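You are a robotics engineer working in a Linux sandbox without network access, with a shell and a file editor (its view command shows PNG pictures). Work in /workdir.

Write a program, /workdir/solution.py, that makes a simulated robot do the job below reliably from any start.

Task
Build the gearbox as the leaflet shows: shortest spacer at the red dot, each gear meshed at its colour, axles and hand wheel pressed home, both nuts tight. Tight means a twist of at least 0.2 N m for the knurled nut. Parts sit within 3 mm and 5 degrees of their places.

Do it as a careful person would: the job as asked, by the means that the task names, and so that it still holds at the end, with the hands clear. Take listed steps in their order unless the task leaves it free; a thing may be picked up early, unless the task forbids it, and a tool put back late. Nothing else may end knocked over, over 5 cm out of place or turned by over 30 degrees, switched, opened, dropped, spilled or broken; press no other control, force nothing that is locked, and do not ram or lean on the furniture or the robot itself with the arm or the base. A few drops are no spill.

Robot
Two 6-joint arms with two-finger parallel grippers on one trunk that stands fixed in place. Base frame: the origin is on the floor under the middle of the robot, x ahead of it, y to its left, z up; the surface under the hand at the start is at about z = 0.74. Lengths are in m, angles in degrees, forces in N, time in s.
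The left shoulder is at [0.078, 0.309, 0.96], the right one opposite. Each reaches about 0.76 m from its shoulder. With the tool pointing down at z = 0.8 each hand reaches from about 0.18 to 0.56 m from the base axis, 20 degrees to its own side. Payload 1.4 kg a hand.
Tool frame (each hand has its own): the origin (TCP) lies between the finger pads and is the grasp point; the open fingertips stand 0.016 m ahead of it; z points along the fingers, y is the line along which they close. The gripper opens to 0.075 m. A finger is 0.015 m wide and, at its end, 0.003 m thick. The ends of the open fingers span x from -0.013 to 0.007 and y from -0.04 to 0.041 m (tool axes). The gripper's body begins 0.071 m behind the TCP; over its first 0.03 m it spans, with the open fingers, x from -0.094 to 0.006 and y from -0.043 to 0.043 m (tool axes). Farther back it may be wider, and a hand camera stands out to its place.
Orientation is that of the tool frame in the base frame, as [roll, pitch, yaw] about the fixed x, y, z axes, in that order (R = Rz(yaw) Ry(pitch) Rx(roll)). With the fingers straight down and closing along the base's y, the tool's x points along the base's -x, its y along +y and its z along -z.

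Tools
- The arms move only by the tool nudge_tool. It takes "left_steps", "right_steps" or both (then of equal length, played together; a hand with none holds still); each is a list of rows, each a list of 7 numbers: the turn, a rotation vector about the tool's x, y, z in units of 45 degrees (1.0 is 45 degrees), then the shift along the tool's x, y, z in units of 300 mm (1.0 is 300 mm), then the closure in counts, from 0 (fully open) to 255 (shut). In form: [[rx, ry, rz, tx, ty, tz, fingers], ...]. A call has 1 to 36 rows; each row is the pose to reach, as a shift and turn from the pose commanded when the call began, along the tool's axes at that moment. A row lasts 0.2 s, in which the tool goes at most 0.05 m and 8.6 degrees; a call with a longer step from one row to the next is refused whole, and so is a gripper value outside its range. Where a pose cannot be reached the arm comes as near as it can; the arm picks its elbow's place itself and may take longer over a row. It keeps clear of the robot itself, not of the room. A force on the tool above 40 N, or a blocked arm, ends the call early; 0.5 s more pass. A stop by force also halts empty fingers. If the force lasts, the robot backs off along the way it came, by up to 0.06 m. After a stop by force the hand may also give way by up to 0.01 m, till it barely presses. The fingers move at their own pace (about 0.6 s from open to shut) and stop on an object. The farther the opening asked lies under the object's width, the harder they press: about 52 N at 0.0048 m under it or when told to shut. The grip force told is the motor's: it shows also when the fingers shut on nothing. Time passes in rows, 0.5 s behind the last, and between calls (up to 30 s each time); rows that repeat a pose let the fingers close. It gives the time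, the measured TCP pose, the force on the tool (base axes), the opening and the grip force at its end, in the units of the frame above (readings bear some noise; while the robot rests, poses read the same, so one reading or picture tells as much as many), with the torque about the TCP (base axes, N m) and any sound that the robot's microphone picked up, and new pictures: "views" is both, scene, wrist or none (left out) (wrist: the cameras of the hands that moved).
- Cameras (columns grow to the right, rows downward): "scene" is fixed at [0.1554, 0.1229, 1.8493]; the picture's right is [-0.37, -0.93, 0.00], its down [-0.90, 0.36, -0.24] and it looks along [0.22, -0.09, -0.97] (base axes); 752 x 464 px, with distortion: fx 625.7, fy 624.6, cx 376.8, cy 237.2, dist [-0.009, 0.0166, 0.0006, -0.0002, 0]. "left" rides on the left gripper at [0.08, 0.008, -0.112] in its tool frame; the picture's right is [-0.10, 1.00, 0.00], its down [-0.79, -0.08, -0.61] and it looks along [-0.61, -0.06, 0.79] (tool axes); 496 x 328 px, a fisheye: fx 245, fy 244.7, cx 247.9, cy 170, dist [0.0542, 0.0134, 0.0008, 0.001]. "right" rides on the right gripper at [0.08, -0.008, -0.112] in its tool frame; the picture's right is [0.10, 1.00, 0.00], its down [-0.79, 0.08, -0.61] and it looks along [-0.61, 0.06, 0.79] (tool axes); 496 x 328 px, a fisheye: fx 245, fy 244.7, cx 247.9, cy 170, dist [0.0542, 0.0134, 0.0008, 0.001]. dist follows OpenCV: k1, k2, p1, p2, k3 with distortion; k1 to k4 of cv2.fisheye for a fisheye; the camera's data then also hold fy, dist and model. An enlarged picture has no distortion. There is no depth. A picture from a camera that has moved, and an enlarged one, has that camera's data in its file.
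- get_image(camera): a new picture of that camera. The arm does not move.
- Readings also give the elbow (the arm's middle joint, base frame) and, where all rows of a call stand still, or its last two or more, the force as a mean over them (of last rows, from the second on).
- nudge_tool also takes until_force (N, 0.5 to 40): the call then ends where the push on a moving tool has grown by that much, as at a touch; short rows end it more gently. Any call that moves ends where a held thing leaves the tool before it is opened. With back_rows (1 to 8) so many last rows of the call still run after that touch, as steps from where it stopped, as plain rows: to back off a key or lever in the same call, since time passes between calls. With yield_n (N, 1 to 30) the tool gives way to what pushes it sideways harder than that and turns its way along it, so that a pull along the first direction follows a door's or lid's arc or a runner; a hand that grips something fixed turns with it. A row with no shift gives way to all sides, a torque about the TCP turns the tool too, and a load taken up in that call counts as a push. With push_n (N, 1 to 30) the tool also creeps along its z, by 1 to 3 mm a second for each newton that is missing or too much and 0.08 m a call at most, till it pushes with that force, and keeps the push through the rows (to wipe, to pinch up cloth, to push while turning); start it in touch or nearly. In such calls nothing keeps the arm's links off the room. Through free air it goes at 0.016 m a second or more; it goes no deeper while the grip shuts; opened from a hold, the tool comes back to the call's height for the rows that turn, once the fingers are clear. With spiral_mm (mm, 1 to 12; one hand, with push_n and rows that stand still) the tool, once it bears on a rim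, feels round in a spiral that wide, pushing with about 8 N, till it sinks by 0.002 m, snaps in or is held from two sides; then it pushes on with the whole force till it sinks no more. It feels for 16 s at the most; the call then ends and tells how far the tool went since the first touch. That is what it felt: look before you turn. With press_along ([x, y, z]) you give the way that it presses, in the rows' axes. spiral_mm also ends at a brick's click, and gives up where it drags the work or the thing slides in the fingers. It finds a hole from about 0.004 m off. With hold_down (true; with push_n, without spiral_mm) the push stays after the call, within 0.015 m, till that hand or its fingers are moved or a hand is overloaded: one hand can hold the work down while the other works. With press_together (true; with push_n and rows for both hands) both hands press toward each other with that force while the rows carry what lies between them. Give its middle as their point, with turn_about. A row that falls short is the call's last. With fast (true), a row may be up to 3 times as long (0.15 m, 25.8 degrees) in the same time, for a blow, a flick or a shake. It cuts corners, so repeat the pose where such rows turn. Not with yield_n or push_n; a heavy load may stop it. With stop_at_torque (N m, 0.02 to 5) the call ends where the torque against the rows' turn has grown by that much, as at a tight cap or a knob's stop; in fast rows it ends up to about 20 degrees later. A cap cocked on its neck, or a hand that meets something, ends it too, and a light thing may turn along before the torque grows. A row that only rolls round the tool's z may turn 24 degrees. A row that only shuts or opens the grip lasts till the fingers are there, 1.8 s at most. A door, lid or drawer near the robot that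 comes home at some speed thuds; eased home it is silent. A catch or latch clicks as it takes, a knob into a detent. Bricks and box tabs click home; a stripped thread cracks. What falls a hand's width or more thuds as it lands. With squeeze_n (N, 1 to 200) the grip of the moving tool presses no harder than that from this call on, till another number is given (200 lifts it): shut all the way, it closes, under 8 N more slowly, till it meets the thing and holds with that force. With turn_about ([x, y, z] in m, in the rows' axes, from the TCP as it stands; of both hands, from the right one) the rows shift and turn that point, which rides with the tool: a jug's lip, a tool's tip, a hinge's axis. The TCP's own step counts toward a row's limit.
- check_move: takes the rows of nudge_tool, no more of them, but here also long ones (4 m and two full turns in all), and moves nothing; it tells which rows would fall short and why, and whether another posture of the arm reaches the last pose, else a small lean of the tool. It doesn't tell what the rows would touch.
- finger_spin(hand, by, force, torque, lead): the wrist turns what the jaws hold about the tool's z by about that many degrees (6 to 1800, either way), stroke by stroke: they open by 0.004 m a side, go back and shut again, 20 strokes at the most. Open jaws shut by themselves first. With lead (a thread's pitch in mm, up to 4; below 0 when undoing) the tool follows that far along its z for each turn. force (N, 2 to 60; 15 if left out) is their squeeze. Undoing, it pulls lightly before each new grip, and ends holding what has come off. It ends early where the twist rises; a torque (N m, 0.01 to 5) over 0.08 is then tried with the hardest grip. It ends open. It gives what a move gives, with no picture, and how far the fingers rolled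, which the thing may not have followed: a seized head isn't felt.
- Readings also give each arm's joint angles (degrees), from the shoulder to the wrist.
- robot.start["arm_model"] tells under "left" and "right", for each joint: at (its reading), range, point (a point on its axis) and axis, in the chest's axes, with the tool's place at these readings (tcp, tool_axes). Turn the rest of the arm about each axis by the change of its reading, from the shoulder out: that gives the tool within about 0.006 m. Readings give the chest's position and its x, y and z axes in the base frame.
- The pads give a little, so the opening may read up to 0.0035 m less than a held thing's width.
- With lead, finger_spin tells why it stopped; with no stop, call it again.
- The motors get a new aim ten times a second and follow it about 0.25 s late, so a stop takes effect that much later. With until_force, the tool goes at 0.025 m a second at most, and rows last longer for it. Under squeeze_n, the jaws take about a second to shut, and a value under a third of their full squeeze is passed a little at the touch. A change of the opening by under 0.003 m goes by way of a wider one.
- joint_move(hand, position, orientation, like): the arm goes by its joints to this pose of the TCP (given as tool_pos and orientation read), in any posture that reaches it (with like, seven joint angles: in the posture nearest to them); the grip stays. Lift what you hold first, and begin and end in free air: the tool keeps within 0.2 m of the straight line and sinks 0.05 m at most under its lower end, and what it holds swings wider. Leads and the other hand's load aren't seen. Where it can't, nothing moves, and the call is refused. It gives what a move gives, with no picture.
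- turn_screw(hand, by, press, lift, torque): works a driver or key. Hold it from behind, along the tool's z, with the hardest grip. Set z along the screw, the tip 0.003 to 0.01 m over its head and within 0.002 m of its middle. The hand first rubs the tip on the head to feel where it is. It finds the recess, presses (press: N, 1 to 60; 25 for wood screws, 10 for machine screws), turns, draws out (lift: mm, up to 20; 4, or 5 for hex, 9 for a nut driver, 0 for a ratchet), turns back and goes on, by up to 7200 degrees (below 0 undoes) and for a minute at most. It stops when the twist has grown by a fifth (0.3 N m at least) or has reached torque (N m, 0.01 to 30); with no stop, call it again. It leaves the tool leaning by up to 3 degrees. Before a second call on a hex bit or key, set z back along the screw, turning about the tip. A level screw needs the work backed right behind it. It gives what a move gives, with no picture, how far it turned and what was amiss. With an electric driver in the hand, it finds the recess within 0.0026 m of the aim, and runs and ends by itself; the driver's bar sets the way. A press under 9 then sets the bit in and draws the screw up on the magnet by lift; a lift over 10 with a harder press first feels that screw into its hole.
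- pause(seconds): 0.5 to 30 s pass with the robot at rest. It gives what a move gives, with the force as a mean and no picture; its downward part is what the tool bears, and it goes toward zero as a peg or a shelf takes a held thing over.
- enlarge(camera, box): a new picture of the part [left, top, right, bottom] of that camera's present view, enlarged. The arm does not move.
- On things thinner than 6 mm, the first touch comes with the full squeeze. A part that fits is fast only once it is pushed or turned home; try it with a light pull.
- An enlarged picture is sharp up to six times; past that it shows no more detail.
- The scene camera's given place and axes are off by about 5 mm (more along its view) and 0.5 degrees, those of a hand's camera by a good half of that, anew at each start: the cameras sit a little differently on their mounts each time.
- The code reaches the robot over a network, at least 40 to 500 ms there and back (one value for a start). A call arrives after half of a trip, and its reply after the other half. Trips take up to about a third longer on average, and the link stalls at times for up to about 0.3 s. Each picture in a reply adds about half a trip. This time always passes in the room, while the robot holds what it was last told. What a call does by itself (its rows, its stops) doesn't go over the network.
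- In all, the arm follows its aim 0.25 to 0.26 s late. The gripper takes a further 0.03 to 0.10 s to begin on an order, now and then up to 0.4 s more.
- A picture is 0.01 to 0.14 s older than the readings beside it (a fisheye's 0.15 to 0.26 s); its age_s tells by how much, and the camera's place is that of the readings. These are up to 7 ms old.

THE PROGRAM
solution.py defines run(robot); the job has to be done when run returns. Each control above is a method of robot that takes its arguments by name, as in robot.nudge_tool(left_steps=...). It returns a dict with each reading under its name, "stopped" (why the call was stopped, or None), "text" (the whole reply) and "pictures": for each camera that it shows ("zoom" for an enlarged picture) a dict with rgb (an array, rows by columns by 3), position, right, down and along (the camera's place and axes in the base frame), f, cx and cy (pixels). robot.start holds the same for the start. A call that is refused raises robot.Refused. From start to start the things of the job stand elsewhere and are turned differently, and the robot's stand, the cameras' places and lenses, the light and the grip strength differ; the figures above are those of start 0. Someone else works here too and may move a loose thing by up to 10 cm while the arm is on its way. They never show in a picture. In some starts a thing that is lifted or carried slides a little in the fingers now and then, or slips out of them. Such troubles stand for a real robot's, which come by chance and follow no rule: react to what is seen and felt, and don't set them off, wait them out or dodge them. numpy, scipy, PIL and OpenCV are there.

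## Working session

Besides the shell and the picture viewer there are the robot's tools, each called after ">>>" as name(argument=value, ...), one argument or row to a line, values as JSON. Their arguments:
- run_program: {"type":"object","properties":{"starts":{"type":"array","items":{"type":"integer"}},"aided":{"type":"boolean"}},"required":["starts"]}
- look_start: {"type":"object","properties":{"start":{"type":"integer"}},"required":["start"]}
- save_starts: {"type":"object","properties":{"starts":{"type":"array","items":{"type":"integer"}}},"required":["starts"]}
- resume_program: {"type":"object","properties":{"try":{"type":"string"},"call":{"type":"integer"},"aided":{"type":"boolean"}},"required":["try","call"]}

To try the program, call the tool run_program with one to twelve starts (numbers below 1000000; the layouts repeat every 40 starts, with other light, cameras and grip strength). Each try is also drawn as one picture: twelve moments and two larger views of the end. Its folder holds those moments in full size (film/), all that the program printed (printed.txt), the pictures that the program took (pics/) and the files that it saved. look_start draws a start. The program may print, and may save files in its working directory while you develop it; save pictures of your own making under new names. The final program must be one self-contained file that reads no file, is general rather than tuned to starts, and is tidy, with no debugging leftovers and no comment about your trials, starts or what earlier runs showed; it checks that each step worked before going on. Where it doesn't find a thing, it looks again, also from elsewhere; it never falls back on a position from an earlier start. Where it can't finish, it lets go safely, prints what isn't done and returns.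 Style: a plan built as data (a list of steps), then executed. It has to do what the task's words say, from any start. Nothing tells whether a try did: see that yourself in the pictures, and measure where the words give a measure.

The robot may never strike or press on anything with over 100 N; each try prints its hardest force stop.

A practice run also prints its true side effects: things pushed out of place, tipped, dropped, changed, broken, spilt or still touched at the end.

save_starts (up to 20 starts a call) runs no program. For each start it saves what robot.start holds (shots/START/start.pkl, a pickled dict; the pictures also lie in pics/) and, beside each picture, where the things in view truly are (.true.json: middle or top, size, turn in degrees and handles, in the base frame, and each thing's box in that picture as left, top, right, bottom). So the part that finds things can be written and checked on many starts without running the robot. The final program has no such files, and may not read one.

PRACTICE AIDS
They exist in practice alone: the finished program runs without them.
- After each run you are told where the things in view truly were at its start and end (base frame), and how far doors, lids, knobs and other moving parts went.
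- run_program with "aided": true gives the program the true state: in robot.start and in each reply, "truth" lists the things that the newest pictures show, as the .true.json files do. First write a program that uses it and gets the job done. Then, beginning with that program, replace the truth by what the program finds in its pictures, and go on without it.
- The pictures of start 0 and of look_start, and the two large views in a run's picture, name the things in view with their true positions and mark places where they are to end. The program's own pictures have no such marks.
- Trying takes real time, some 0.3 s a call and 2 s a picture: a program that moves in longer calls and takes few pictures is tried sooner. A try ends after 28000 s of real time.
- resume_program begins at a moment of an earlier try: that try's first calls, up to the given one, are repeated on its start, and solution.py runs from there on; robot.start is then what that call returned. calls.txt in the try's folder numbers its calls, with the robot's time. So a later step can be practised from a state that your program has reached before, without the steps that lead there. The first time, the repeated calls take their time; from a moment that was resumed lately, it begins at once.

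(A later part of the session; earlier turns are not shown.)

```bash
cd /workdir; ls; wc -l src/*
```

```text
dev
mont.py
pics
runs
shots
solution.py
src
start0
state
  160 src/10_base.py
  229 src/20_arm.py
  254 src/30_vision.py
  166 src/40_shapes.py
   51 src/45_parts.py
   72 src/50_calib.py
  143 src/60_bench.py
  167 src/65_search.py
  174 src/70_room.py
  120 src/75_hands.py
  208 src/80_mount.py
   77 src/85_screw.py
  159 src/90_job.py
 1980 total
```

```bash
cd /workdir; cat src/10_base.py src/20_arm.py
```

```text
"""Builds the gearbox with two arms, guided by the hand cameras.

The arms are first calibrated against the base plate, then the bench is surveyed, and the steps
of PLAN are carried out one by one, each checked in pictures before the next begins.
Lengths are in mm, angles in radians, and poses are 4 x 4 matrices in the robot's base frame.
"""
import itertools
from collections import namedtuple

import cv2
import numpy as np
from scipy.optimize import linear_sum_assignment
from scipy.spatial import ConvexHull
from scipy.spatial.transform import Rotation

DEG = np.pi / 180
TABLE = 740.0                   # heights of the bench top and of a tray's floor
TRAY = 744.0
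PLATE = 22.0                    # thickness of the base plate
AXLE_X = (-60.45, -20.15, 20.15, 60.45)     # along the plate, from the red dot to the orange one
STUD_X = (-108.0, 108.0)
STUD_TOP = 82.0                 # heights over the plate
AXLE_TOP = 72.0
HUB_TOP = 82.0
THREAD = 6.4                    # how far a nut has to be screwed down, at one mm a turn
UP = np.array([0.0, 0.0, 1.0])


class Trouble(Exception):
    """A step did not work out as it should."""


# ---------------------------------------------------------------- geometry

def rot(vector):
    return cv2.Rodrigues(np.asarray(vector, float))[0]


def rotvec(matrix):
    return Rotation.from_matrix(matrix[:3, :3]).as_rotvec()


def pose(place=(0, 0, 0), turn=None):
    result = np.eye(4)
    result[:3, 3] = place
    if turn is not None:
        result[:3, :3] = turn
    return result


def upright(x, y, z, yaw=0.0):
    return pose((x, y, z), rot(yaw * UP))


def twist(six):
    """The pose made of a shift (first three numbers) and a rotation vector (last three)."""
    return pose(six[:3], rot(six[3:]))


def untwist(matrix):
    return np.r_[matrix[:3, 3], rotvec(matrix)]


def inv(matrix):
    return pose(-matrix[:3, :3].T @ matrix[:3, 3], matrix[:3, :3].T)


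def carry(matrix, points):
    return np.asarray(points, float) @ matrix[:3, :3].T + matrix[:3, 3]


def carry_spread(matrix, covariance):
    """The covariance of a small shift and turn, told in the frame that this pose is given in."""
    turn, lever = np.kron(np.eye(2), matrix[:3, :3]), np.eye(6)
    lever[:3, 3:] = np.cross(np.eye(3), matrix[:3, 3])
    return lever @ turn @ covariance @ (lever @ turn).T


def raised(matrix, height):
    return pose(height * UP) @ matrix


def turned(matrix, vector, about):
    """The pose turned by a rotation vector about a point, both given in the base frame."""
    return pose(about, rot(vector)) @ pose(-np.asarray(about)) @ matrix


def yaw_of(matrix):
    return np.arctan2(matrix[1, 0], matrix[0, 0])


def tilt_of(matrix):
    return np.arccos(np.clip(matrix[2, 2], -1, 1))


def wrap(angle, period=2 * np.pi):
    return (angle + period / 2) % period - period / 2


def norm(vectors):
    return np.linalg.norm(vectors, axis=-1)


def unit(vectors):
    return vectors / (norm(vectors)[..., None] + 1e-12)


def radial(angles):
    angles = np.asarray(angles, float)
    return np.stack([np.cos(angles), np.sin(angles), np.zeros_like(angles)], -1)


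def span(reach, step):
    count = int(round(reach / step))
    return step * np.arange(-count, count + 1)


def grid(*axes):
    return np.stack(np.meshgrid(*axes, indexing="ij"), -1).reshape(-1, len(axes)).astype(float)


class Solid:
    """A convex body, for telling what hides or touches what."""

    def __init__(self, corners):
        self.corners = np.asarray(corners, float)
        planes = np.unique(ConvexHull(self.corners).equations.round(6), axis=0)
        self.normals, self.offsets = planes[:, :3], planes[:, 3]

    def skin(self, step):
        """Points all over its surface."""
        points = []
        for face in self.corners[ConvexHull(self.corners).simplices]:
            shares = np.linspace(0, 1, 2 + int(2 * norm(np.ptp(face, axis=0)) / step))
            shares = grid(shares, shares)
            points.append(face[0] + shares[shares.sum(1) < 1.001] @ (face[1:] - face[0]))
        points = np.vstack(points)
        _, some = np.unique(np.round(points / step), axis=0, return_index=True)
        return np.vstack([self.corners, points[some]])

    def blocks(self, eye, points, beyond=-0.8):
        """Whether the line of sight to each point, lengthened by `beyond`, meets the body."""
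        rays = points - eye
        length = norm(rays)
        rate = (rays / length[:, None]) @ self.normals.T
        cross = -(self.normals @ eye + self.offsets) / np.where(rate == 0, 1e-12, rate)
        enter = np.where(rate < 0, cross, 0).max(1)
        leave = np.where(rate < 0, np.inf, cross).min(1)
        return enter < np.minimum(leave, length + beyond)


def block(xs, ys, zs):
    return Solid(grid(xs, ys, zs))


def drum(radius, low, high, x=0.0):
    ring = radius * radial(np.arange(16) * np.pi / 8)
    return Solid(np.vstack([ring + (x, 0, low), ring + (x, 0, high)]))


# ---------------------------------------------------------------- the arms

# The arm with its upper arm upright and its forearm level, from the foot of the first joint.
JOINT_POINTS = np.array([[0, 0, 0], [20, 0, 40.9], [20, 0, 304.9], [265, 0, 364.9],
                         [265, 0, 290.9], [265, 0, 290.9]])
JOINT_AXES = np.array([[0, 0, 1], [0, 1, 0], [0, 1, 0], [0, 1, 0], [1, 0, 0], [0, 0, 1]], float)
JOINT_RANGE = DEG * np.array([[-120, 120], [-60, 118], [-48, 85], [-178, -2], [-88, 88],
                              [-118, 118]])
TOOL_DOWN = np.diag([-1.0, 1.0, -1.0])
TOOL_AT_ZERO = pose((221, 0, 124.6), TOOL_DOWN)
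LINK_MASS = np.array([0.1, 1.2, 0.9, 0.45, 0.35, 0.7])
LINK_MIDDLE = np.array([[20, 0, 41], [20, 0, 173], [142, 0, 335], [285, 0, 328], [265, 0, 256],
                        [265, 0, 225]])
FULL_OPEN = 75.0
FINGERTIP = 14.5                # how far the fingers stand ahead of the tool's origin

# What an arm's readings leave out, each with its usual value and its spread: joint offsets, sag
# for each N m, the camera's shift and turn on its mount, and the shift and turn of the whole arm.
ERROR_MEAN = np.r_[np.zeros(6), DEG * np.array([0.045, 0.06, 0.45, 1.1]), np.zeros(9),
                   DEG * np.array([0, -0.8, 0])]
ERROR_SPREAD = np.r_[DEG * np.array([0.7, 1, 1, 4, 4, 4]), DEG * np.array([0.02, 0.06, 0.2, 0.5]),
                     [3, 3, 3], [0.3 * DEG] * 3, [12, 12, 8], DEG * np.array([0.2, 0.5, 0.1])]
MOUNT_ERROR = slice(10, 16)
RESTING = np.diag([1.3] * 3 + [0.4 * DEG] * 3) ** 2     # how a tool comes to rest off its command


def link_poses(angles, foot):
    links, link = [], pose(foot)
    for angle, point, axis in zip(angles, JOINT_POINTS, JOINT_AXES):
        turn = rot(angle * axis)
        link = link @ pose(point - turn @ point, turn)
        links.append(link)
    return np.array(links)


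def forward(angles, foot):
    return link_poses(angles, foot)[-1] @ TOOL_AT_ZERO


def inverse(tool, foot):
    """The joint angles for a tool pose; out of reach, the elbow comes out straight."""
    wrist = carry(tool, (-44, 0, -166.3)) - foot
    swing = np.arctan2(wrist[1], wrist[0])
    local = rot(-swing * UP) @ tool[:3, :3] @ TOOL_DOWN
    pitch = np.arctan2(local[0, 2], local[2, 2])
    out = np.hypot(wrist[0], wrist[1]) + 74 * np.sin(pitch) - 20
    high = wrist[2] + 74 * np.cos(pitch) - 40.9
    upper, fore = 264.0, np.hypot(245, 60)
    bend = np.arccos(np.clip((out ** 2 + high ** 2 - upper ** 2 - fore ** 2) / (2 * upper * fore),
                             -1, 1))
    shoulder = np.arctan2(out, high) - np.arctan2(fore * np.sin(bend), upper + fore * np.cos(bend))
    elbow = bend - np.arctan2(245, 60)
    return np.array([swing, shoulder, elbow, pitch - shoulder - elbow,
                     -np.arcsin(np.clip(local[1, 2], -1, 1)), np.arctan2(local[1, 0], local[1, 1])])


def joint_room(angles):
    return np.minimum(angles - JOINT_RANGE[:, 0], JOINT_RANGE[:, 1] - angles).min()


def gravity_torques(links):
    turns, places = links[:, :3, :3], links[:, :3, 3]
    middles, points, axes = (np.einsum("nij,nj->ni", turns, v)
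                             for v in (LINK_MIDDLE, JOINT_POINTS, JOINT_AXES))
    lever = np.cumsum((LINK_MASS[:, None] * (middles + places))[::-1], 0)[::-1] \
        - np.cumsum(LINK_MASS[::-1])[::-1, None] * (points + places)
    return 9.81e-3 * (lever[:, 0] * axes[:, 1] - lever[:, 1] * axes[:, 0])


def true_tool(read, foot, error):
    """Where the tool really is when it is read at this pose."""
    angles = inverse(read, foot)
    links = link_poses(angles, foot)
    bent = angles + error[:6] + np.r_[0, error[6:10], 0] * gravity_torques(links)
    return pose(foot) @ twist(error[16:]) @ link_poses(bent, np.zeros(3))[-1] @ inv(links[-1]) @ read


def tool_turn(yaw, lean=0.0):
    """Fingers down, the camera facing toward `yaw`, the fingertips leant that way by `lean`."""
    return rot(yaw * UP) @ TOOL_DOWN @ rot((0, -lean, 0))


def finger(side, *levels):
    """A piece of a finger, from (z, back edge, inner face, outer face) at each level."""
    return Solid([(x, side * y, z) for z, back, inner, outer in levels
                  for x in (back, 5.7) for y in (inner, outer)])


FINGER_LEVELS = ((FINGERTIP, -5.3, 0, 2.8), (-14.5, -31.3, 0.3, 8), (-44, -60, 2, 21),
                 (-50, -94, 0, 25), (-68, -94, 0, 28))
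FINGERS = {side: [finger(side, *FINGER_LEVELS[i:i + 2]) for i in range(4)] for side in (-1, 1)}
HAND_BODY = [block((-94, 7), (-52, 52), (-62, -86)), drum(31, -200, -86, x=-44),
             block((-90, -44), (-20, 20), (-115, -86))]
CAMERA_STALK = block((-15, 94), (-21, 21), (-126, -98))
WRIST_MOTOR = block((235, 365), (-35, 35), (258, 400))
HAND_CORNERS = np.vstack([solid.corners for solid in HAND_BODY + [CAMERA_STALK]])
DECK_FRONT, DECK_TOP = 166.0, 866.0     # the robot's body, on which the arms stand


def hand_solids(tool, width):
    solids = [(tool, solid) for solid in HAND_BODY]
    for side, pieces in FINGERS.items():
        at = tool @ pose((0, side * width / 2, 0))
        solids += [(at, piece) for piece in pieces]
    return solids


class Hand:
    """One arm with its gripper and camera. Its poses are true ones unless named `read`."""

    def __init__(self, robot, name):
        self.robot, self.name = robot, name
        model, start = robot.start["arm_model"][name], robot.start
        self.side = np.sign(model["point"][0][1])
        chest = 1000 * np.round(start["chest position"], 3)
        self.foot = chest + 1000 * np.array(model["point"][0])
        self.lens = start["pictures"][name]
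        self.error = ERROR_MEAN.copy()
        self.white = np.ones(3)         # the colour in which its camera shows white
        self.heard = []
        self.note(start)
        self.read = pose(chest + 1000 * np.array(model["tcp"]),
                         rot(rotvec(np.array(model["tool_axes"]).T)))
        self.read_mount = inv(self.read) @ camera_pose(self.lens)
        self.aim = self.read            # the pose last commanded, as it would be read
        self.doubt = np.zeros((6, 6))   # its covariance: after a stop it is only roughly known
        self.opening = FULL_OPEN        # the opening last commanded
        self.holds = None               # the part in the fingers, and its pose in the tool's frame
        self.grip = None

    def call(self, control, **arguments):
        try:
            return getattr(self.robot, control)(**arguments)
        except self.robot.Refused as refusal:
            raise Trouble(f"the robot refused a call ({refusal})") from refusal

    def note(self, reply):
        self.reply = reply
        self.heard += [line for line in reply["text"].splitlines() if line.startswith("heard")]
        self.read = pose(1000 * np.array(reply[self.name + "_tool_pos"]), Rotation.from_euler(
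            "xyz", reply[self.name + "_orientation"], degrees=True).as_matrix())
        self.width = 1000 * reply[self.name + "_grip_width"]
        self.force = np.array(reply.get(self.name + "_mean force", reply[self.name + "_ft_force"]))
        return reply

    @property
    def tool(self):
        return true_tool(self.read, self.foot, self.error)

    @property
    def mount(self):
        return self.read_mount @ twist(self.error[MOUNT_ERROR])

    def reading_for(self, tool):
        read = tool
        for _ in range(4):
            read = read @ inv(true_tool(read, self.foot, self.error)) @ tool
        return read

    def angles_for(self, tool):
        """Close to the joint angles that would be read with the tool at this pose."""
        mounted = inv(pose(self.foot) @ twist(self.error[16:])) @ tool
        sag = np.r_[0, self.error[6:10], 0] * (0, 10, 5, 0.3, 0, 0)
        return inverse(mounted, np.zeros(3)) - self.error[:6] - sag

    def room(self, tool):
        """How far the nearest joint stays from its end; none if the hand would meet the body."""
        angles = self.angles_for(tool)
        x, _, z = carry(forward(angles, self.foot), HAND_CORNERS).T
        return joint_room(angles) if ((x > DECK_FRONT) | (z > DECK_TOP)).all() else 0.0

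    def bearing(self, point):
        return np.arctan2(point[1] - self.foot[1], point[0] - self.foot[0])

    def send(self, aims, opening=None, **options):
        """Plays commanded poses, one to a row. Gives why the arm was stopped, or None."""
        if opening is not None:
            self.opening = float(np.clip(opening, 0, FULL_OPEN))
        closure = 255 * (1 - self.opening / FULL_OPEN)
        for first in range(0, len(aims), 36):
            chunk = aims[first:first + 36]
            steps = [untwist(inv(self.aim) @ aim) for aim in chunk]
            rows = [np.r_[s[3:] / (45 * DEG), s[:3] / 300, closure].tolist() for s in steps]
            reply = self.note(self.call("nudge_tool", **{self.name + "_steps": rows}, **options))
            self.aim, self.doubt = chunk[-1], carry_spread(inv(chunk[-1]) @ self.aim, self.doubt)
            if reply["stopped"] or "out of reach" in reply["text"]:
                self.aim, self.doubt = self.read, 9 * RESTING
            if reply["stopped"]:
                return reply["stopped"]
        return None

    def move(self, *tools, step=25.0, opening=None, **options):
        """Goes in straight lines through these poses, by `step` mm to a row at the most."""
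        aims, last = [], self.aim
        for tool in tools:
            way = untwist(inv(last) @ self.reading_for(tool))
            count = 1 + int(max(norm(way[:3]) / step, norm(way[3:]) / min(7 * DEG, step * DEG)))
            aims += [last @ twist(way * (i + 1) / count) for i in range(count)]
            last = aims[-1]
        return self.send(aims + aims[-1:] * (step > 5), opening, **options)

    def take_aim(self):
        """In free air, corrects what is known of the commanded pose by where the tool rests."""
        miss = untwist(inv(self.aim) @ self.read)
        if norm(miss[:3]) > 7:
            self.doubt = self.doubt + 9 * RESTING
        gain = self.doubt @ np.linalg.inv(self.doubt + RESTING)
        self.aim, self.doubt = self.aim @ twist(gain @ miss), self.doubt - gain @ self.doubt

    def fingers(self, opening, **options):
        self.send([self.aim], opening, **options)

    def look(self, points=None, margin=4.0):
        """A picture: the whole view, or enlarged round these points of the base frame."""
        if points is None:
            data = self.call("get_image", camera=self.name)["pictures"][self.name]
        else:
            pixels = lens_pixels(self.lens, carry(inv(self.tool @ self.mount), points))
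            size = np.array(self.lens["rgb"].shape[1::-1])
            half = np.minimum(np.maximum(np.ptp(pixels, axis=0) / 2 + margin, 42), size / 2)
            middle = np.clip((pixels.min(0) + pixels.max(0)) / 2, half, size - half)
            box = [int(round(v)) for v in np.r_[middle - half, middle + half]]
            data = self.call("enlarge", camera=self.name, box=box)["pictures"]["zoom"]
        self.read = camera_pose(data) @ inv(self.read_mount)
        if self.holds:
            self.holds.pose = self.tool @ self.grip
        return Picture(data, self)
```

```bash
cd /workdir; cat src/30_vision.py src/40_shapes.py src/45_parts.py
```

```text
# ---------------------------------------------------------------- pictures

# Hue, its half width (degrees) and the least saturation of each paint, with white made neutral.
PAINTS = {"red": (0, 11, 0.5), "orange": (21, 10, 0.6), "brass": (40, 11, 0.58),
          "yellow": (50, 10, 0.6), "green": (125, 30, 0.3), "teal": (183, 17, 0.35),
          "blue": (221, 19, 0.4), "purple": (275, 30, 0.3), "wood": (40, 10, 0.2)}


def camera_pose(data):
    axes = np.array([data["right"], data["down"], data["along"]], float).T
    return pose(1000 * np.array(data["position"]), rot(rotvec(axes)))


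def lens_pixels(lens, points):
    """Pixels of points given in the camera's frame."""
    if lens.get("model") == "fisheye":
        off = np.hypot(points[..., 0], points[..., 1]) + 1e-9
        angle = np.arctan2(off, points[..., 2])
        scale = angle * np.polyval(np.r_[lens["dist"][::-1], 1], angle ** 2) / off
    else:
        scale = 1 / np.maximum(points[..., 2], 1e-3)
    return points[..., :2] * scale[..., None] * (lens["f"], lens.get("fy", lens["f"])) \
        + (lens["cx"], lens["cy"])


def sample(image, pixels):
    """Values of an image at an (n, m, 2) array of pixels."""
    pixels = np.clip(pixels, -9, 9999).astype(np.float32)
    return np.concatenate([cv2.remap(image, pixels[i:i + 30000], None, cv2.INTER_LINEAR,
                                     borderMode=cv2.BORDER_REPLICATE)
                           for i in range(0, len(pixels), 30000)])


def ramp(values, low, high):
    return np.clip((values - low) / (high - low), 0, 1)


def paint_key(rgb, paint):
    """An image that is about one higher on things of this paint than beside them."""
    rgb = rgb.astype(np.float32)
    if paint == "white":
        return 3 * np.log(rgb.min(2) + 10)
    if paint == "black":
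        return -1.1 * np.log(rgb.max(2) + 8)
    hue, saturation, value = cv2.split(cv2.cvtColor(rgb, cv2.COLOR_RGB2HSV))
    if paint == "grey":
        return ramp(saturation, 0.3, 0.2)
    middle, half, least = PAINTS[paint]
    return ramp(np.abs(wrap(hue - middle, 360)), half + 2, half - 2) \
        * ramp(saturation, least - 0.06, least + 0.06) * ramp(value, 12, 24)


def hidden(eye, points, solids, beyond=-0.8):
    """Which points lie behind any of these (pose, solid) pairs."""
    result = np.zeros(len(points), bool)
    for at, solid in solids:
        back = inv(at)
        result |= solid.blocks(carry(back, eye), carry(back, points), beyond)
    return result


class Picture:
    """A hand camera's picture, with the pose from which it was taken."""

    def __init__(self, data, hand):
        self.lens, self.hand, self.read, self.width = data, hand, hand.read, hand.width
        self.rgb = cv2.GaussianBlur(data["rgb"].astype(np.float32), (0, 0), 0.7)
        self.size = np.array(self.rgb.shape[1::-1])
        self.keys = {}
        self.place()

    def place(self, shift=(0, 0, 0)):
        self.tool = pose(shift) @ true_tool(self.read, self.hand.foot, self.hand.error)
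        self.camera = self.tool @ self.hand.mount
        self.eye = self.camera[:3, 3]

    def pixels(self, points):
        return lens_pixels(self.lens, carry(inv(self.camera), points))

    def pixel_size(self, point):
        return norm(point - self.eye) / self.lens["f"]

    def shows(self, points, solids=()):
        pixels = self.pixels(points)
        inside = ((pixels > 2) & (pixels < self.size - 3)).all(-1)
        return inside & ~hidden(self.eye, points, hand_solids(self.tool, self.width) + list(solids))

    def key(self, paint):
        if paint not in self.keys:
            self.keys[paint] = paint_key(self.rgb / self.hand.white, paint)
        return self.keys[paint]

    def open_view(self):
        """A mask of the pixels that its own hand does not hide."""
        mask = np.ones(self.rgb.shape[:2], np.uint8)
        for at, solid in hand_solids(self.tool, self.width):
            corners = carry(at, solid.corners)
            between = (corners[:, None] + corners).reshape(-1, 3) / 2
            cv2.fillConvexPoly(mask, cv2.convexHull(self.pixels(between).astype(np.int32)), 0)
        return cv2.erode(mask, np.ones((7, 7)), borderValue=0)


# Points of edges, the way each edge runs, the way out of the thing, and whether it is its outline.
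Edges = namedtuple("Edges", "points along outward outline")
Fit = namedtuple("Fit", "pose support information")


def joined(pieces):
    return Edges(*(np.concatenate(column) for column in zip(*pieces)))


def chosen(edges, mask):
    return Edges(*(column[mask] for column in edges))


def line_edges(start, end, outward, step=2.0, outline=True):
    start, end = np.asarray(start, float), np.asarray(end, float)
    count = max(1, int(round(norm(end - start) / step)))
    points = start + (np.arange(count)[:, None] + 0.5) / count * (end - start)
    return Edges(points, np.tile(unit(end - start), (count, 1)),
                 np.tile(unit(np.asarray(outward, float)), (count, 1)), np.full(count, outline))


def ring_edges(middle, radius, hole=False, outline=True, arc=(0, 2 * np.pi)):
    count = max(3, int((14 + 2 * radius) * (arc[1] - arc[0]) / (2 * np.pi)))
    out = radial(arc[0] + (np.arange(count) + 0.5) / count * (arc[1] - arc[0]))
    return Edges(middle + radius * out, np.cross(UP, out), -out if hole else out,
                 np.full(count, outline))


def plate_edges(length, width, corner, height, step=4.0):
    pieces, x, y = [], length / 2, width / 2
    for quarter, (i, j) in enumerate(((1, 1), (-1, 1), (-1, -1), (1, -1))):
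        pieces.append(ring_edges((i * (x - corner), j * (y - corner), height), corner,
                                 arc=(quarter * np.pi / 2, (quarter + 1) * np.pi / 2)))
    for s in (-1, 1):
        pieces.append(line_edges((corner - x, s * y, height), (x - corner, s * y, height),
                                 (0, s, 0), step))
        pieces.append(line_edges((s * x, corner - y, height), (s * x, y - corner, height),
                                 (s, 0, 0), step))
    return joined(pieces)


def edges_in_view(picture, shape, at, solids):
    """The shape's edges that the picture shows, their pixels, and their outward normals there."""
    edges = shape.edges(carry(inv(at), picture.eye))
    edges = chosen(edges, picture.shows(carry(at, edges.points), solids))
    pixels, ahead, outside = (picture.pixels(carry(at, edges.points + 0.05 * way))
                              for way in (0, edges.along, edges.outward))
    normals = unit((ahead - pixels)[:, ::-1] * (1, -1))
    normals *= np.where(((outside - pixels) * normals).sum(1) < 0, -1, 1)[:, None]
    return edges, pixels, normals


def edge_weights(normals):
    """Weights by which the ends of a long thing count nearly as much as its sides."""
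    weights = np.exp(8 * (normals @ normals.T - 1)).sum(1) ** -0.8
    return weights / weights.mean()


def outline_scores(picture, shape, at, shifts, slack, solids=()):
    """How well the outline shows (up to 1) with the shape shifted by each of `shifts`, and how
    many of its points are in view. An edge counts if it lies within `slack` of its place."""
    edges, _, normals = edges_in_view(picture, shape, at, solids)
    keep = np.flatnonzero(edges.outline)
    if len(keep) < 6:
        return np.zeros(len(shifts)), 0
    some = keep[np.linspace(0, len(keep) - 1, min(len(keep), 90)).astype(int)]
    pixels = picture.pixels(carry(at, edges.points[some]) + shifts[:, None])
    across = max(1.3, slack / picture.pixel_size(at[:3, 3])) * normals[some]
    if shape.paint == "steel":
        inner, outer, before, after = (np.log(sample(picture.rgb, pixels + s * way) + 10)
                                       for way in (across, across[:, ::-1] * (1, -1)) for s in (-1, 1))
        contrast = np.tanh(3 * norm(inner - outer)) - 0.7 * np.tanh(3 * norm(before - after))
    else:
        key = picture.key(shape.paint)
        contrast = np.clip(sample(key, pixels - across) - sample(key, pixels + across), -1, 1)
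    return np.average(contrast, 1, edge_weights(normals[some])), len(keep)


def shift_scores(pictures, shape, at, shifts, slack, solids=()):
    total = []
    for cue in shape.cues:
        scores, counts = zip(*(outline_scores(p, cue, at, shifts, slack, solids) for p in pictures))
        if sum(counts):
            total.append(np.average(scores, 0, counts))
    return np.mean(total, 0) if total else np.zeros(len(shifts))


def best_shift(pictures, shape, at, shifts, slack, solids=()):
    """The shifted pose whose outline shows best over all pictures, and its score."""
    scores = shift_scores(pictures, shape, at, shifts, slack, solids)
    return pose(shifts[scores.argmax()]) @ at, scores.max()


def find_edges(picture, shape, edges, pixels, normals, reach):
    """How far out along its normal each edge is seen (pixels), and whether it is seen at all."""
    steps = span(reach + 1.5, 0.5)
    places = pixels[:, None] + steps[:, None] * normals[:, None]
    colours = sample(picture.rgb, places)
    change = norm(colours[:, 4:] - colours[:, :-4])
    strength = change / (colours[:, 2:-2].max(2) + 25)
    if shape.paint != "steel":
        key = sample(picture.key(shape.paint), places[:, :-4] - 1.5 * normals[:, None]) \
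            - sample(picture.key(shape.paint), places[:, 4:] + 1.5 * normals[:, None])
        strength *= np.where(edges.outline[:, None], ramp(key, 0, 0.3), 1)
    peak = (change[:, 1:-1] >= change[:, :-2]) & (change[:, 1:-1] > change[:, 2:])
    merit = peak * np.tanh(strength[:, 1:-1] / 0.25) * (1 - 0.4 * (steps[3:-3] / reach) ** 2)
    row, best = np.arange(len(pixels)), merit.argmax(1) + 1
    before, here, after = (change[row, best + i] for i in (-1, 0, 1))
    between = np.clip(0.5 * (before - after) / np.minimum(before - 2 * here + after, -1e-6), -1, 1)
    return steps[2:-2][best] + 0.5 * between, peak[row, best - 1] & (strength[row, best] > 0.07)


def fit(pictures, shape, at, spread, reaches, solids=(), start=None, trust=1.0):
    """Fits the shape's pose to its edges, beginning at `start`. `spread` says how far from `at` it
    may lie, along and about its own axes, and `reaches` how far edges are sought in each round.
    The support is the share of the edges in view that were found."""
    size = 6 + 2 * len(pictures)
    weak = np.r_[spread, [0.3 if len(pictures) > 1 else 1e-4] * (size - 6)]
    prior = np.diag(1 / np.maximum(weak, 1e-6) ** 2)
    state = np.zeros(size)
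    if start is not None:
        state[:6] = untwist(inv(at) @ start)
    for reach in reaches:
        now, columns, total = at @ twist(state[:6]), [], 0
        for i, picture in enumerate(pictures):
            edges, pixels, normals = edges_in_view(picture, shape, now, solids)
            if len(pixels) < 4:
                continue
            grain, own = picture.pixel_size(now[:3, 3]), slice(6 + 2 * i, 8 + 2 * i)
            width = max(2.0, reach / grain)
            miss, seen = find_edges(picture, shape, edges, pixels + state[own] / grain, normals, width)
            row = np.zeros((len(pixels), size))
            row[:, own] = normals / grain
            for j, nudge in enumerate(1e-4 * np.eye(6)):
                moved = picture.pixels(carry(at @ twist(state[:6] + nudge), edges.points))
                row[:, j] = ((moved - pixels) * normals).sum(1) / 1e-4
            columns.append((row[seen], miss[seen], np.full(seen.sum(), width / 4),
                            edge_weights(normals)[seen]))
            total += len(pixels)
        if total < 10:
            return Fit(at, 0.0, np.zeros((6, 6)))
        rows, misses, grains, shares = (np.concatenate(column) for column in zip(*columns))
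        change = np.zeros(size)
        for soft in (4, 2, 1.5, 1, 1, 1):
            weights = trust / ((soft * grains) ** 2 + (misses - rows @ change) ** 2)
            information = rows.T @ (weights[:, None] * rows)
            change = np.linalg.solve(information + prior, rows.T @ (weights * misses) - prior @ state)
        state += change
    support = shares[np.abs(misses - rows @ change) < 2 * grains].sum() / total
    return Fit(at @ twist(state[:6]), support, information[:6, :6])


# ---------------------------------------------------------------- shapes

class Shape:
    """A rigid thing: its paint, its convex pieces, and the edges that it shows to an eye."""

    def __init__(self, paint, solids, edges=None):
        self.paint, self.solids, self.fixed_edges = paint, solids, edges
        self.corners = np.vstack([solid.corners for solid in solids])
        self.height = self.corners[:, 2].max()
        self.cues = [self]              # the outlines by which it is sought

    def all_edges(self, eye):
        return self.fixed_edges

    def edges(self, eye):
        edges = self.all_edges(eye)
        own = [(np.eye(4), solid) for solid in self.solids]
        return chosen(edges, ~hidden(eye, edges.points + 0.1 * edges.outward, own))


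class Round(Shape):
    """A stack of drums (radius, foot, top) on one axis, with circles (radius, height) on top."""

    def __init__(self, paint, drums, circles=(), chamfer=0.0):
        self.drums = [(radius, foot + chamfer, top - chamfer) for radius, foot, top in drums]
        super().__init__(paint, [Solid(np.vstack([drum(*d).corners, drum(r - chamfer, *z).corners]))
                                 for d, (r, *z) in zip(self.drums, drums)])
        self.circles, self.radius = circles, max(d[0] for d in drums)

    def all_edges(self, eye):
        pieces = [ring_edges(height * UP, radius, outline=False) for radius, height in self.circles]
        facing = np.arctan2(eye[1], eye[0])
        for radius, foot, top in self.drums:
            half = np.arccos(min(1.0, radius / np.hypot(eye[0], eye[1])))
            near, far = (facing - half, facing + half), (facing + half, facing - half + 2 * np.pi)
            for level, open_face in ((top, eye[2] > top), (foot, eye[2] < foot)):
                if open_face:
                    pieces.append(ring_edges(level * UP, radius, arc=far))
                if half > 0:
                    pieces.append(ring_edges(level * UP, radius, outline=not open_face, arc=near))
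            for out in radial(near) if half > 0 else ():
                pieces.append(line_edges(radius * out + foot * UP, radius * out + top * UP, out))
        edges = joined(pieces)
        own = [(np.eye(4), solid) for solid in self.solids]
        backed = hidden(eye, edges.points + 0.6 * edges.outward, own, beyond=200)
        return edges._replace(outline=edges.outline & ~backed)


class Rod(Round):
    """A rod or tube with chamfered ends. It is sought by its cap as much as by its sides, and by
    their contrast rather than by a colour."""

    def __init__(self, radius, length, chamfer, *bore):
        circles = [(each, length) for each in (radius - chamfer, *bore)]
        super().__init__("steel", [(radius, 0, length)], circles, chamfer)
        self.cues = [self, Shape("steel", self.solids, joined(
            [ring_edges(z * UP, r) for r, z in circles + [(radius, length - chamfer)]]))]


def spacer(length):
    return Round("black", [(7, 0, length)], [(6.5, length), (4.9, length)], 0.5)


Teeth = namedtuple("Teeth", "count root top")
WHEEL_TEETH = Teeth(28, 25.4, 8.0)
PINION_TEETH = Teeth(12, 9.4, 22.0)
TOOTH = 4.2                     # a tooth's length


def tooth_edges(teeth):
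    """The rim of a toothed wheel's upper face; one tooth points along x."""
    pieces, pitch, half = [], 2 * np.pi / teeth.count, 1.3 / teeth.root
    for angle in pitch * np.arange(teeth.count):
        pieces.append(ring_edges(teeth.top * UP, teeth.root, outline=False,
                                 arc=(angle + half, angle + pitch - half)))
    return joined(pieces)


class Gear(Shape):
    """A toothed wheel that carries a pinion or a plain hub."""

    def __init__(self, paint, hub=None):
        self.teeth = [WHEEL_TEETH] if hub else [WHEEL_TEETH, PINION_TEETH]
        self.hub = hub
        rims = [tooth_edges(teeth) for teeth in self.teeth]
        if not hub:
            rims.append(ring_edges(PINION_TEETH.top * UP, 4.3, hole=True, outline=False))

        def drums(tooth):
            return [(WHEEL_TEETH.root + tooth, 0, WHEEL_TEETH.top),
                    (hub.radius, WHEEL_TEETH.top, hub.height) if hub else
                    (PINION_TEETH.root + tooth, WHEEL_TEETH.top, PINION_TEETH.top)]
        super().__init__(paint, [drum(*d) for d in drums(TOOTH)], joined(rims))
        self.cues = [Round(paint, drums(0.7 * TOOTH))]
        self.radius = WHEEL_TEETH.root + TOOTH

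    def all_edges(self, eye):
        if not self.hub:
            return self.fixed_edges
        edges = joined([self.fixed_edges, self.hub.all_edges(eye)])
        return edges._replace(outline=edges.outline & False)

    def phased(self, picture, at, solids=()):
        """The pose turned about its axis so that the teeth lie as the picture shows them."""
        turns, colours = np.arange(0, 90, 0.25) * DEG, np.log(picture.rgb + 10)
        merit = np.zeros(len(turns))
        solids = list(solids) + [(at, solid) for solid in self.solids]
        angles = np.arange(0, 360, 1.0) * DEG
        for teeth in self.teeth:
            face, ring = (carry(at, (teeth.root + out) * radial(angles) + (teeth.top + 0.05) * UP)
                          for out in (-1.5, 1.6))
            seen = picture.shows(ring, solids) & picture.shows(face, solids)
            if seen.sum() < 40:
                continue
            face, ring = sample(colours, picture.pixels(np.array([face[seen], ring[seen]])))
            flat = np.exp(-norm(face - ring) / 0.25)
            wave = ((flat - flat.mean()) * np.exp(1j * teeth.count * angles[seen])).mean()
            merit += (wave * np.exp(-1j * teeth.count * turns)).real
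        return at @ upright(0, 0, 0, wrap(turns[merit.argmax()], np.pi / 2))


def finger_edges(width):
    pieces = []
    for side in (-1, 1):
        def at(x, thick, z):
            return x, side * (width / 2 + thick), z
        pieces += [line_edges(at(5.7, 3.0, 12), at(5.7, 7.9, -14.5), (0, side, 0)),
                   line_edges(at(5.7, 7.9, -14.5), at(5.7, 18.7, -40), (0, side, 0)),
                   line_edges(at(-6.9, 0, 12), at(-19.4, 0, -1.5), (0, -side, 0)),
                   line_edges(at(-19.4, 0.05, -1.5), at(-47.4, 2.05, -32), (0, -side, 0)),
                   line_edges(at(5.7, 0.4, 13.7), at(5.7, 2.2, 13.7), UP, 0.4)]
    return joined(pieces)


BASE = Shape("white", [block((-123, 123), (-38, 38), (-PLATE, -0.1))]
             + [drum(3, 0, STUD_TOP, x) for x in STUD_X],
             joined([plate_edges(250, 80, 12.3, 0)]
                    + [ring_edges((x, -31, 0), 5.95, hole=True) for x in AXLE_X]
                    + [ring_edges((x, 0, 0), 4.0, hole=True) for x in AXLE_X]))
BASE_RIM = Shape("white", BASE.solids[:1], plate_edges(250, 80, 12.3, 0))
AXLE = Rod(4, 88, 1.5)
HUB = Round("orange", [(9, 7.5, 34)], [(8.5, 34), (4.8, 34)], 0.5)
HUB_ROD = Rod(9, 26.5, 0.5, 4.8)
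PILLAR = Round("yellow", [(10, 0, 62)], [(9.5, 62), (3.9, 62)], 0.5)
NUT = Round("brass", [(12.7, 3, 13), (8, 0, 3.4)], [(12.5, 13), (3.9, 13)], 0.3)
HAND_WHEEL = Round("purple", [(21.55, 0, 15.5)])
BRIDGE_HOLES = joined([ring_edges((x, 0, 6), radius, hole=True, outline=False)
                       for x, radius in zip(STUD_X + AXLE_X, (3.8, 3.8, 4.8, 4.8, 4.8, 10))])
BRIDGE = Shape("teal", [block((-117, 117), (-16.8, 16.8), (0, 5.9))],
               joined([plate_edges(236, 34, 5, 6), BRIDGE_HOLES]))
BRIDGE.cues.append(Shape("steel", BRIDGE.solids, BRIDGE_HOLES._replace(outline=~BRIDGE_HOLES.outline)))
SOCKETS = grid((81,), (-87.5, -32.5, 22.5, 77.5), (TRAY - TABLE,))
TRAY_RIM = Shape("grey", [block((-125, 125), (-125, 125), (0, TRAY - TABLE))]
                 + [block(*sides[::order], (0, 9)) for order in (-1, 1) for sides in
                    (((-125, -120), (-125, 125)), ((120, 125), (-125, 125)))],
                 plate_edges(250, 250, 10, 6, 8))
AXLE_RACK = [block((x - 7, x + 7), (y - 7, y + 7), (0, 26)) for x, y, _ in SOCKETS] \
    + [block((6, 12), (y - 3, y + 3), (0, 12)) for _, y, _ in SOCKETS] \
    + [block(xs, (y - 5, y + 5), (0, top)) for y in (-35, 25)
       for xs, top in (((-97, -51), 15.5), ((-97, -92), 21), ((-56, -51), 21))]
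GEAR_RACK = [block((82, 88), (y - 3, y + 3), (0, 18)) for y in (-85, -20)]
LEAFLET = Shape("grey", [block((0.4 * z, 180), (-212, 212), (0, z + 20)) for z in range(0, 280, 20)],
                joined([line_edges((0, -210, 2), (0, 210, 2), (-1, 0, 0), 8)]
                       + [line_edges((0, y, 2), (40, y, 102), (0, y, 0), 5) for y in (-212, 212)]))


# ---------------------------------------------------------------- the parts and the plan

# A kind of part: how many there are, its width in the fingers, and how far above its foot the
# fingertips end when they hold it.
Kind = namedtuple("Kind", "shape count width tips")
KINDS = {
    "axle": Kind(AXLE, 4, 8, 60),
    "12 mm spacer": Kind(spacer(12), 1, 14, 3),
    "24 mm spacer": Kind(spacer(24), 1, 14, 11),
    "36 mm spacer": Kind(spacer(36), 1, 14, 20),
    "48 mm spacer": Kind(spacer(48), 1, 14, 30),
    "red gear": Kind(Gear("red"), 1, 26.3, 10),
    "blue gear": Kind(Gear("blue"), 1, 26.3, 10),
    "green gear": Kind(Gear("green"), 1, 26.3, 10),
    "orange gear": Kind(Gear("orange", hub=HUB), 1, 18, 16),
    "pillar": Kind(PILLAR, 2, 20, 38),
    "bridge": Kind(BRIDGE, 1, 34, -7),
    "nut": Kind(NUT, 2, 26, 3),
    "hand wheel": Kind(HAND_WHEEL, 1, 44, 3),
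}


class Part:
    def __init__(self, name, at):
        self.name, self.kind, self.shape = name, KINDS[name], KINDS[name].shape
        self.pose = at                  # where it was last seen
        self.rest = at                  # where it last stood loose
        self.seat = None                # once it is mounted, its pose on the base plate


# A step: the part, its place along the plate, the heights of its foot over the plate where it
# first meets what it goes onto and where it ends, and how it is brought home.
Step = namedtuple("Step", "part x entry level action")
PLAN = [Step("axle", x, 0, AXLE_TOP - AXLE.height, "press") for x in AXLE_X] + [
    Step("12 mm spacer", AXLE_X[0], AXLE_TOP, 0, "slide"),
    Step("24 mm spacer", AXLE_X[1], AXLE_TOP, 0, "slide"),
    Step("36 mm spacer", AXLE_X[2], AXLE_TOP, 0, "slide"),
    Step("48 mm spacer", AXLE_X[3], AXLE_TOP, 0, "slide"),
    Step("red gear", AXLE_X[0], AXLE_TOP, 12, "slide"),
    Step("blue gear", AXLE_X[1], AXLE_TOP, 24, "mesh"),
    Step("green gear", AXLE_X[2], AXLE_TOP, 36, "mesh"),
    Step("orange gear", AXLE_X[3], AXLE_TOP, 48, "mesh"),
    Step("pillar", STUD_X[0], STUD_TOP, 0, "slide"),
    Step("pillar", STUD_X[1], STUD_TOP, 0, "slide"),
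    Step("bridge", 0, STUD_TOP, 62, "slide"),
    Step("nut", STUD_X[0], STUD_TOP, 68, "screw"),
    Step("nut", STUD_X[1], STUD_TOP, 68, "screw"),
    Step("hand wheel", AXLE_X[3], HUB_TOP, 72, "press"),
]
```

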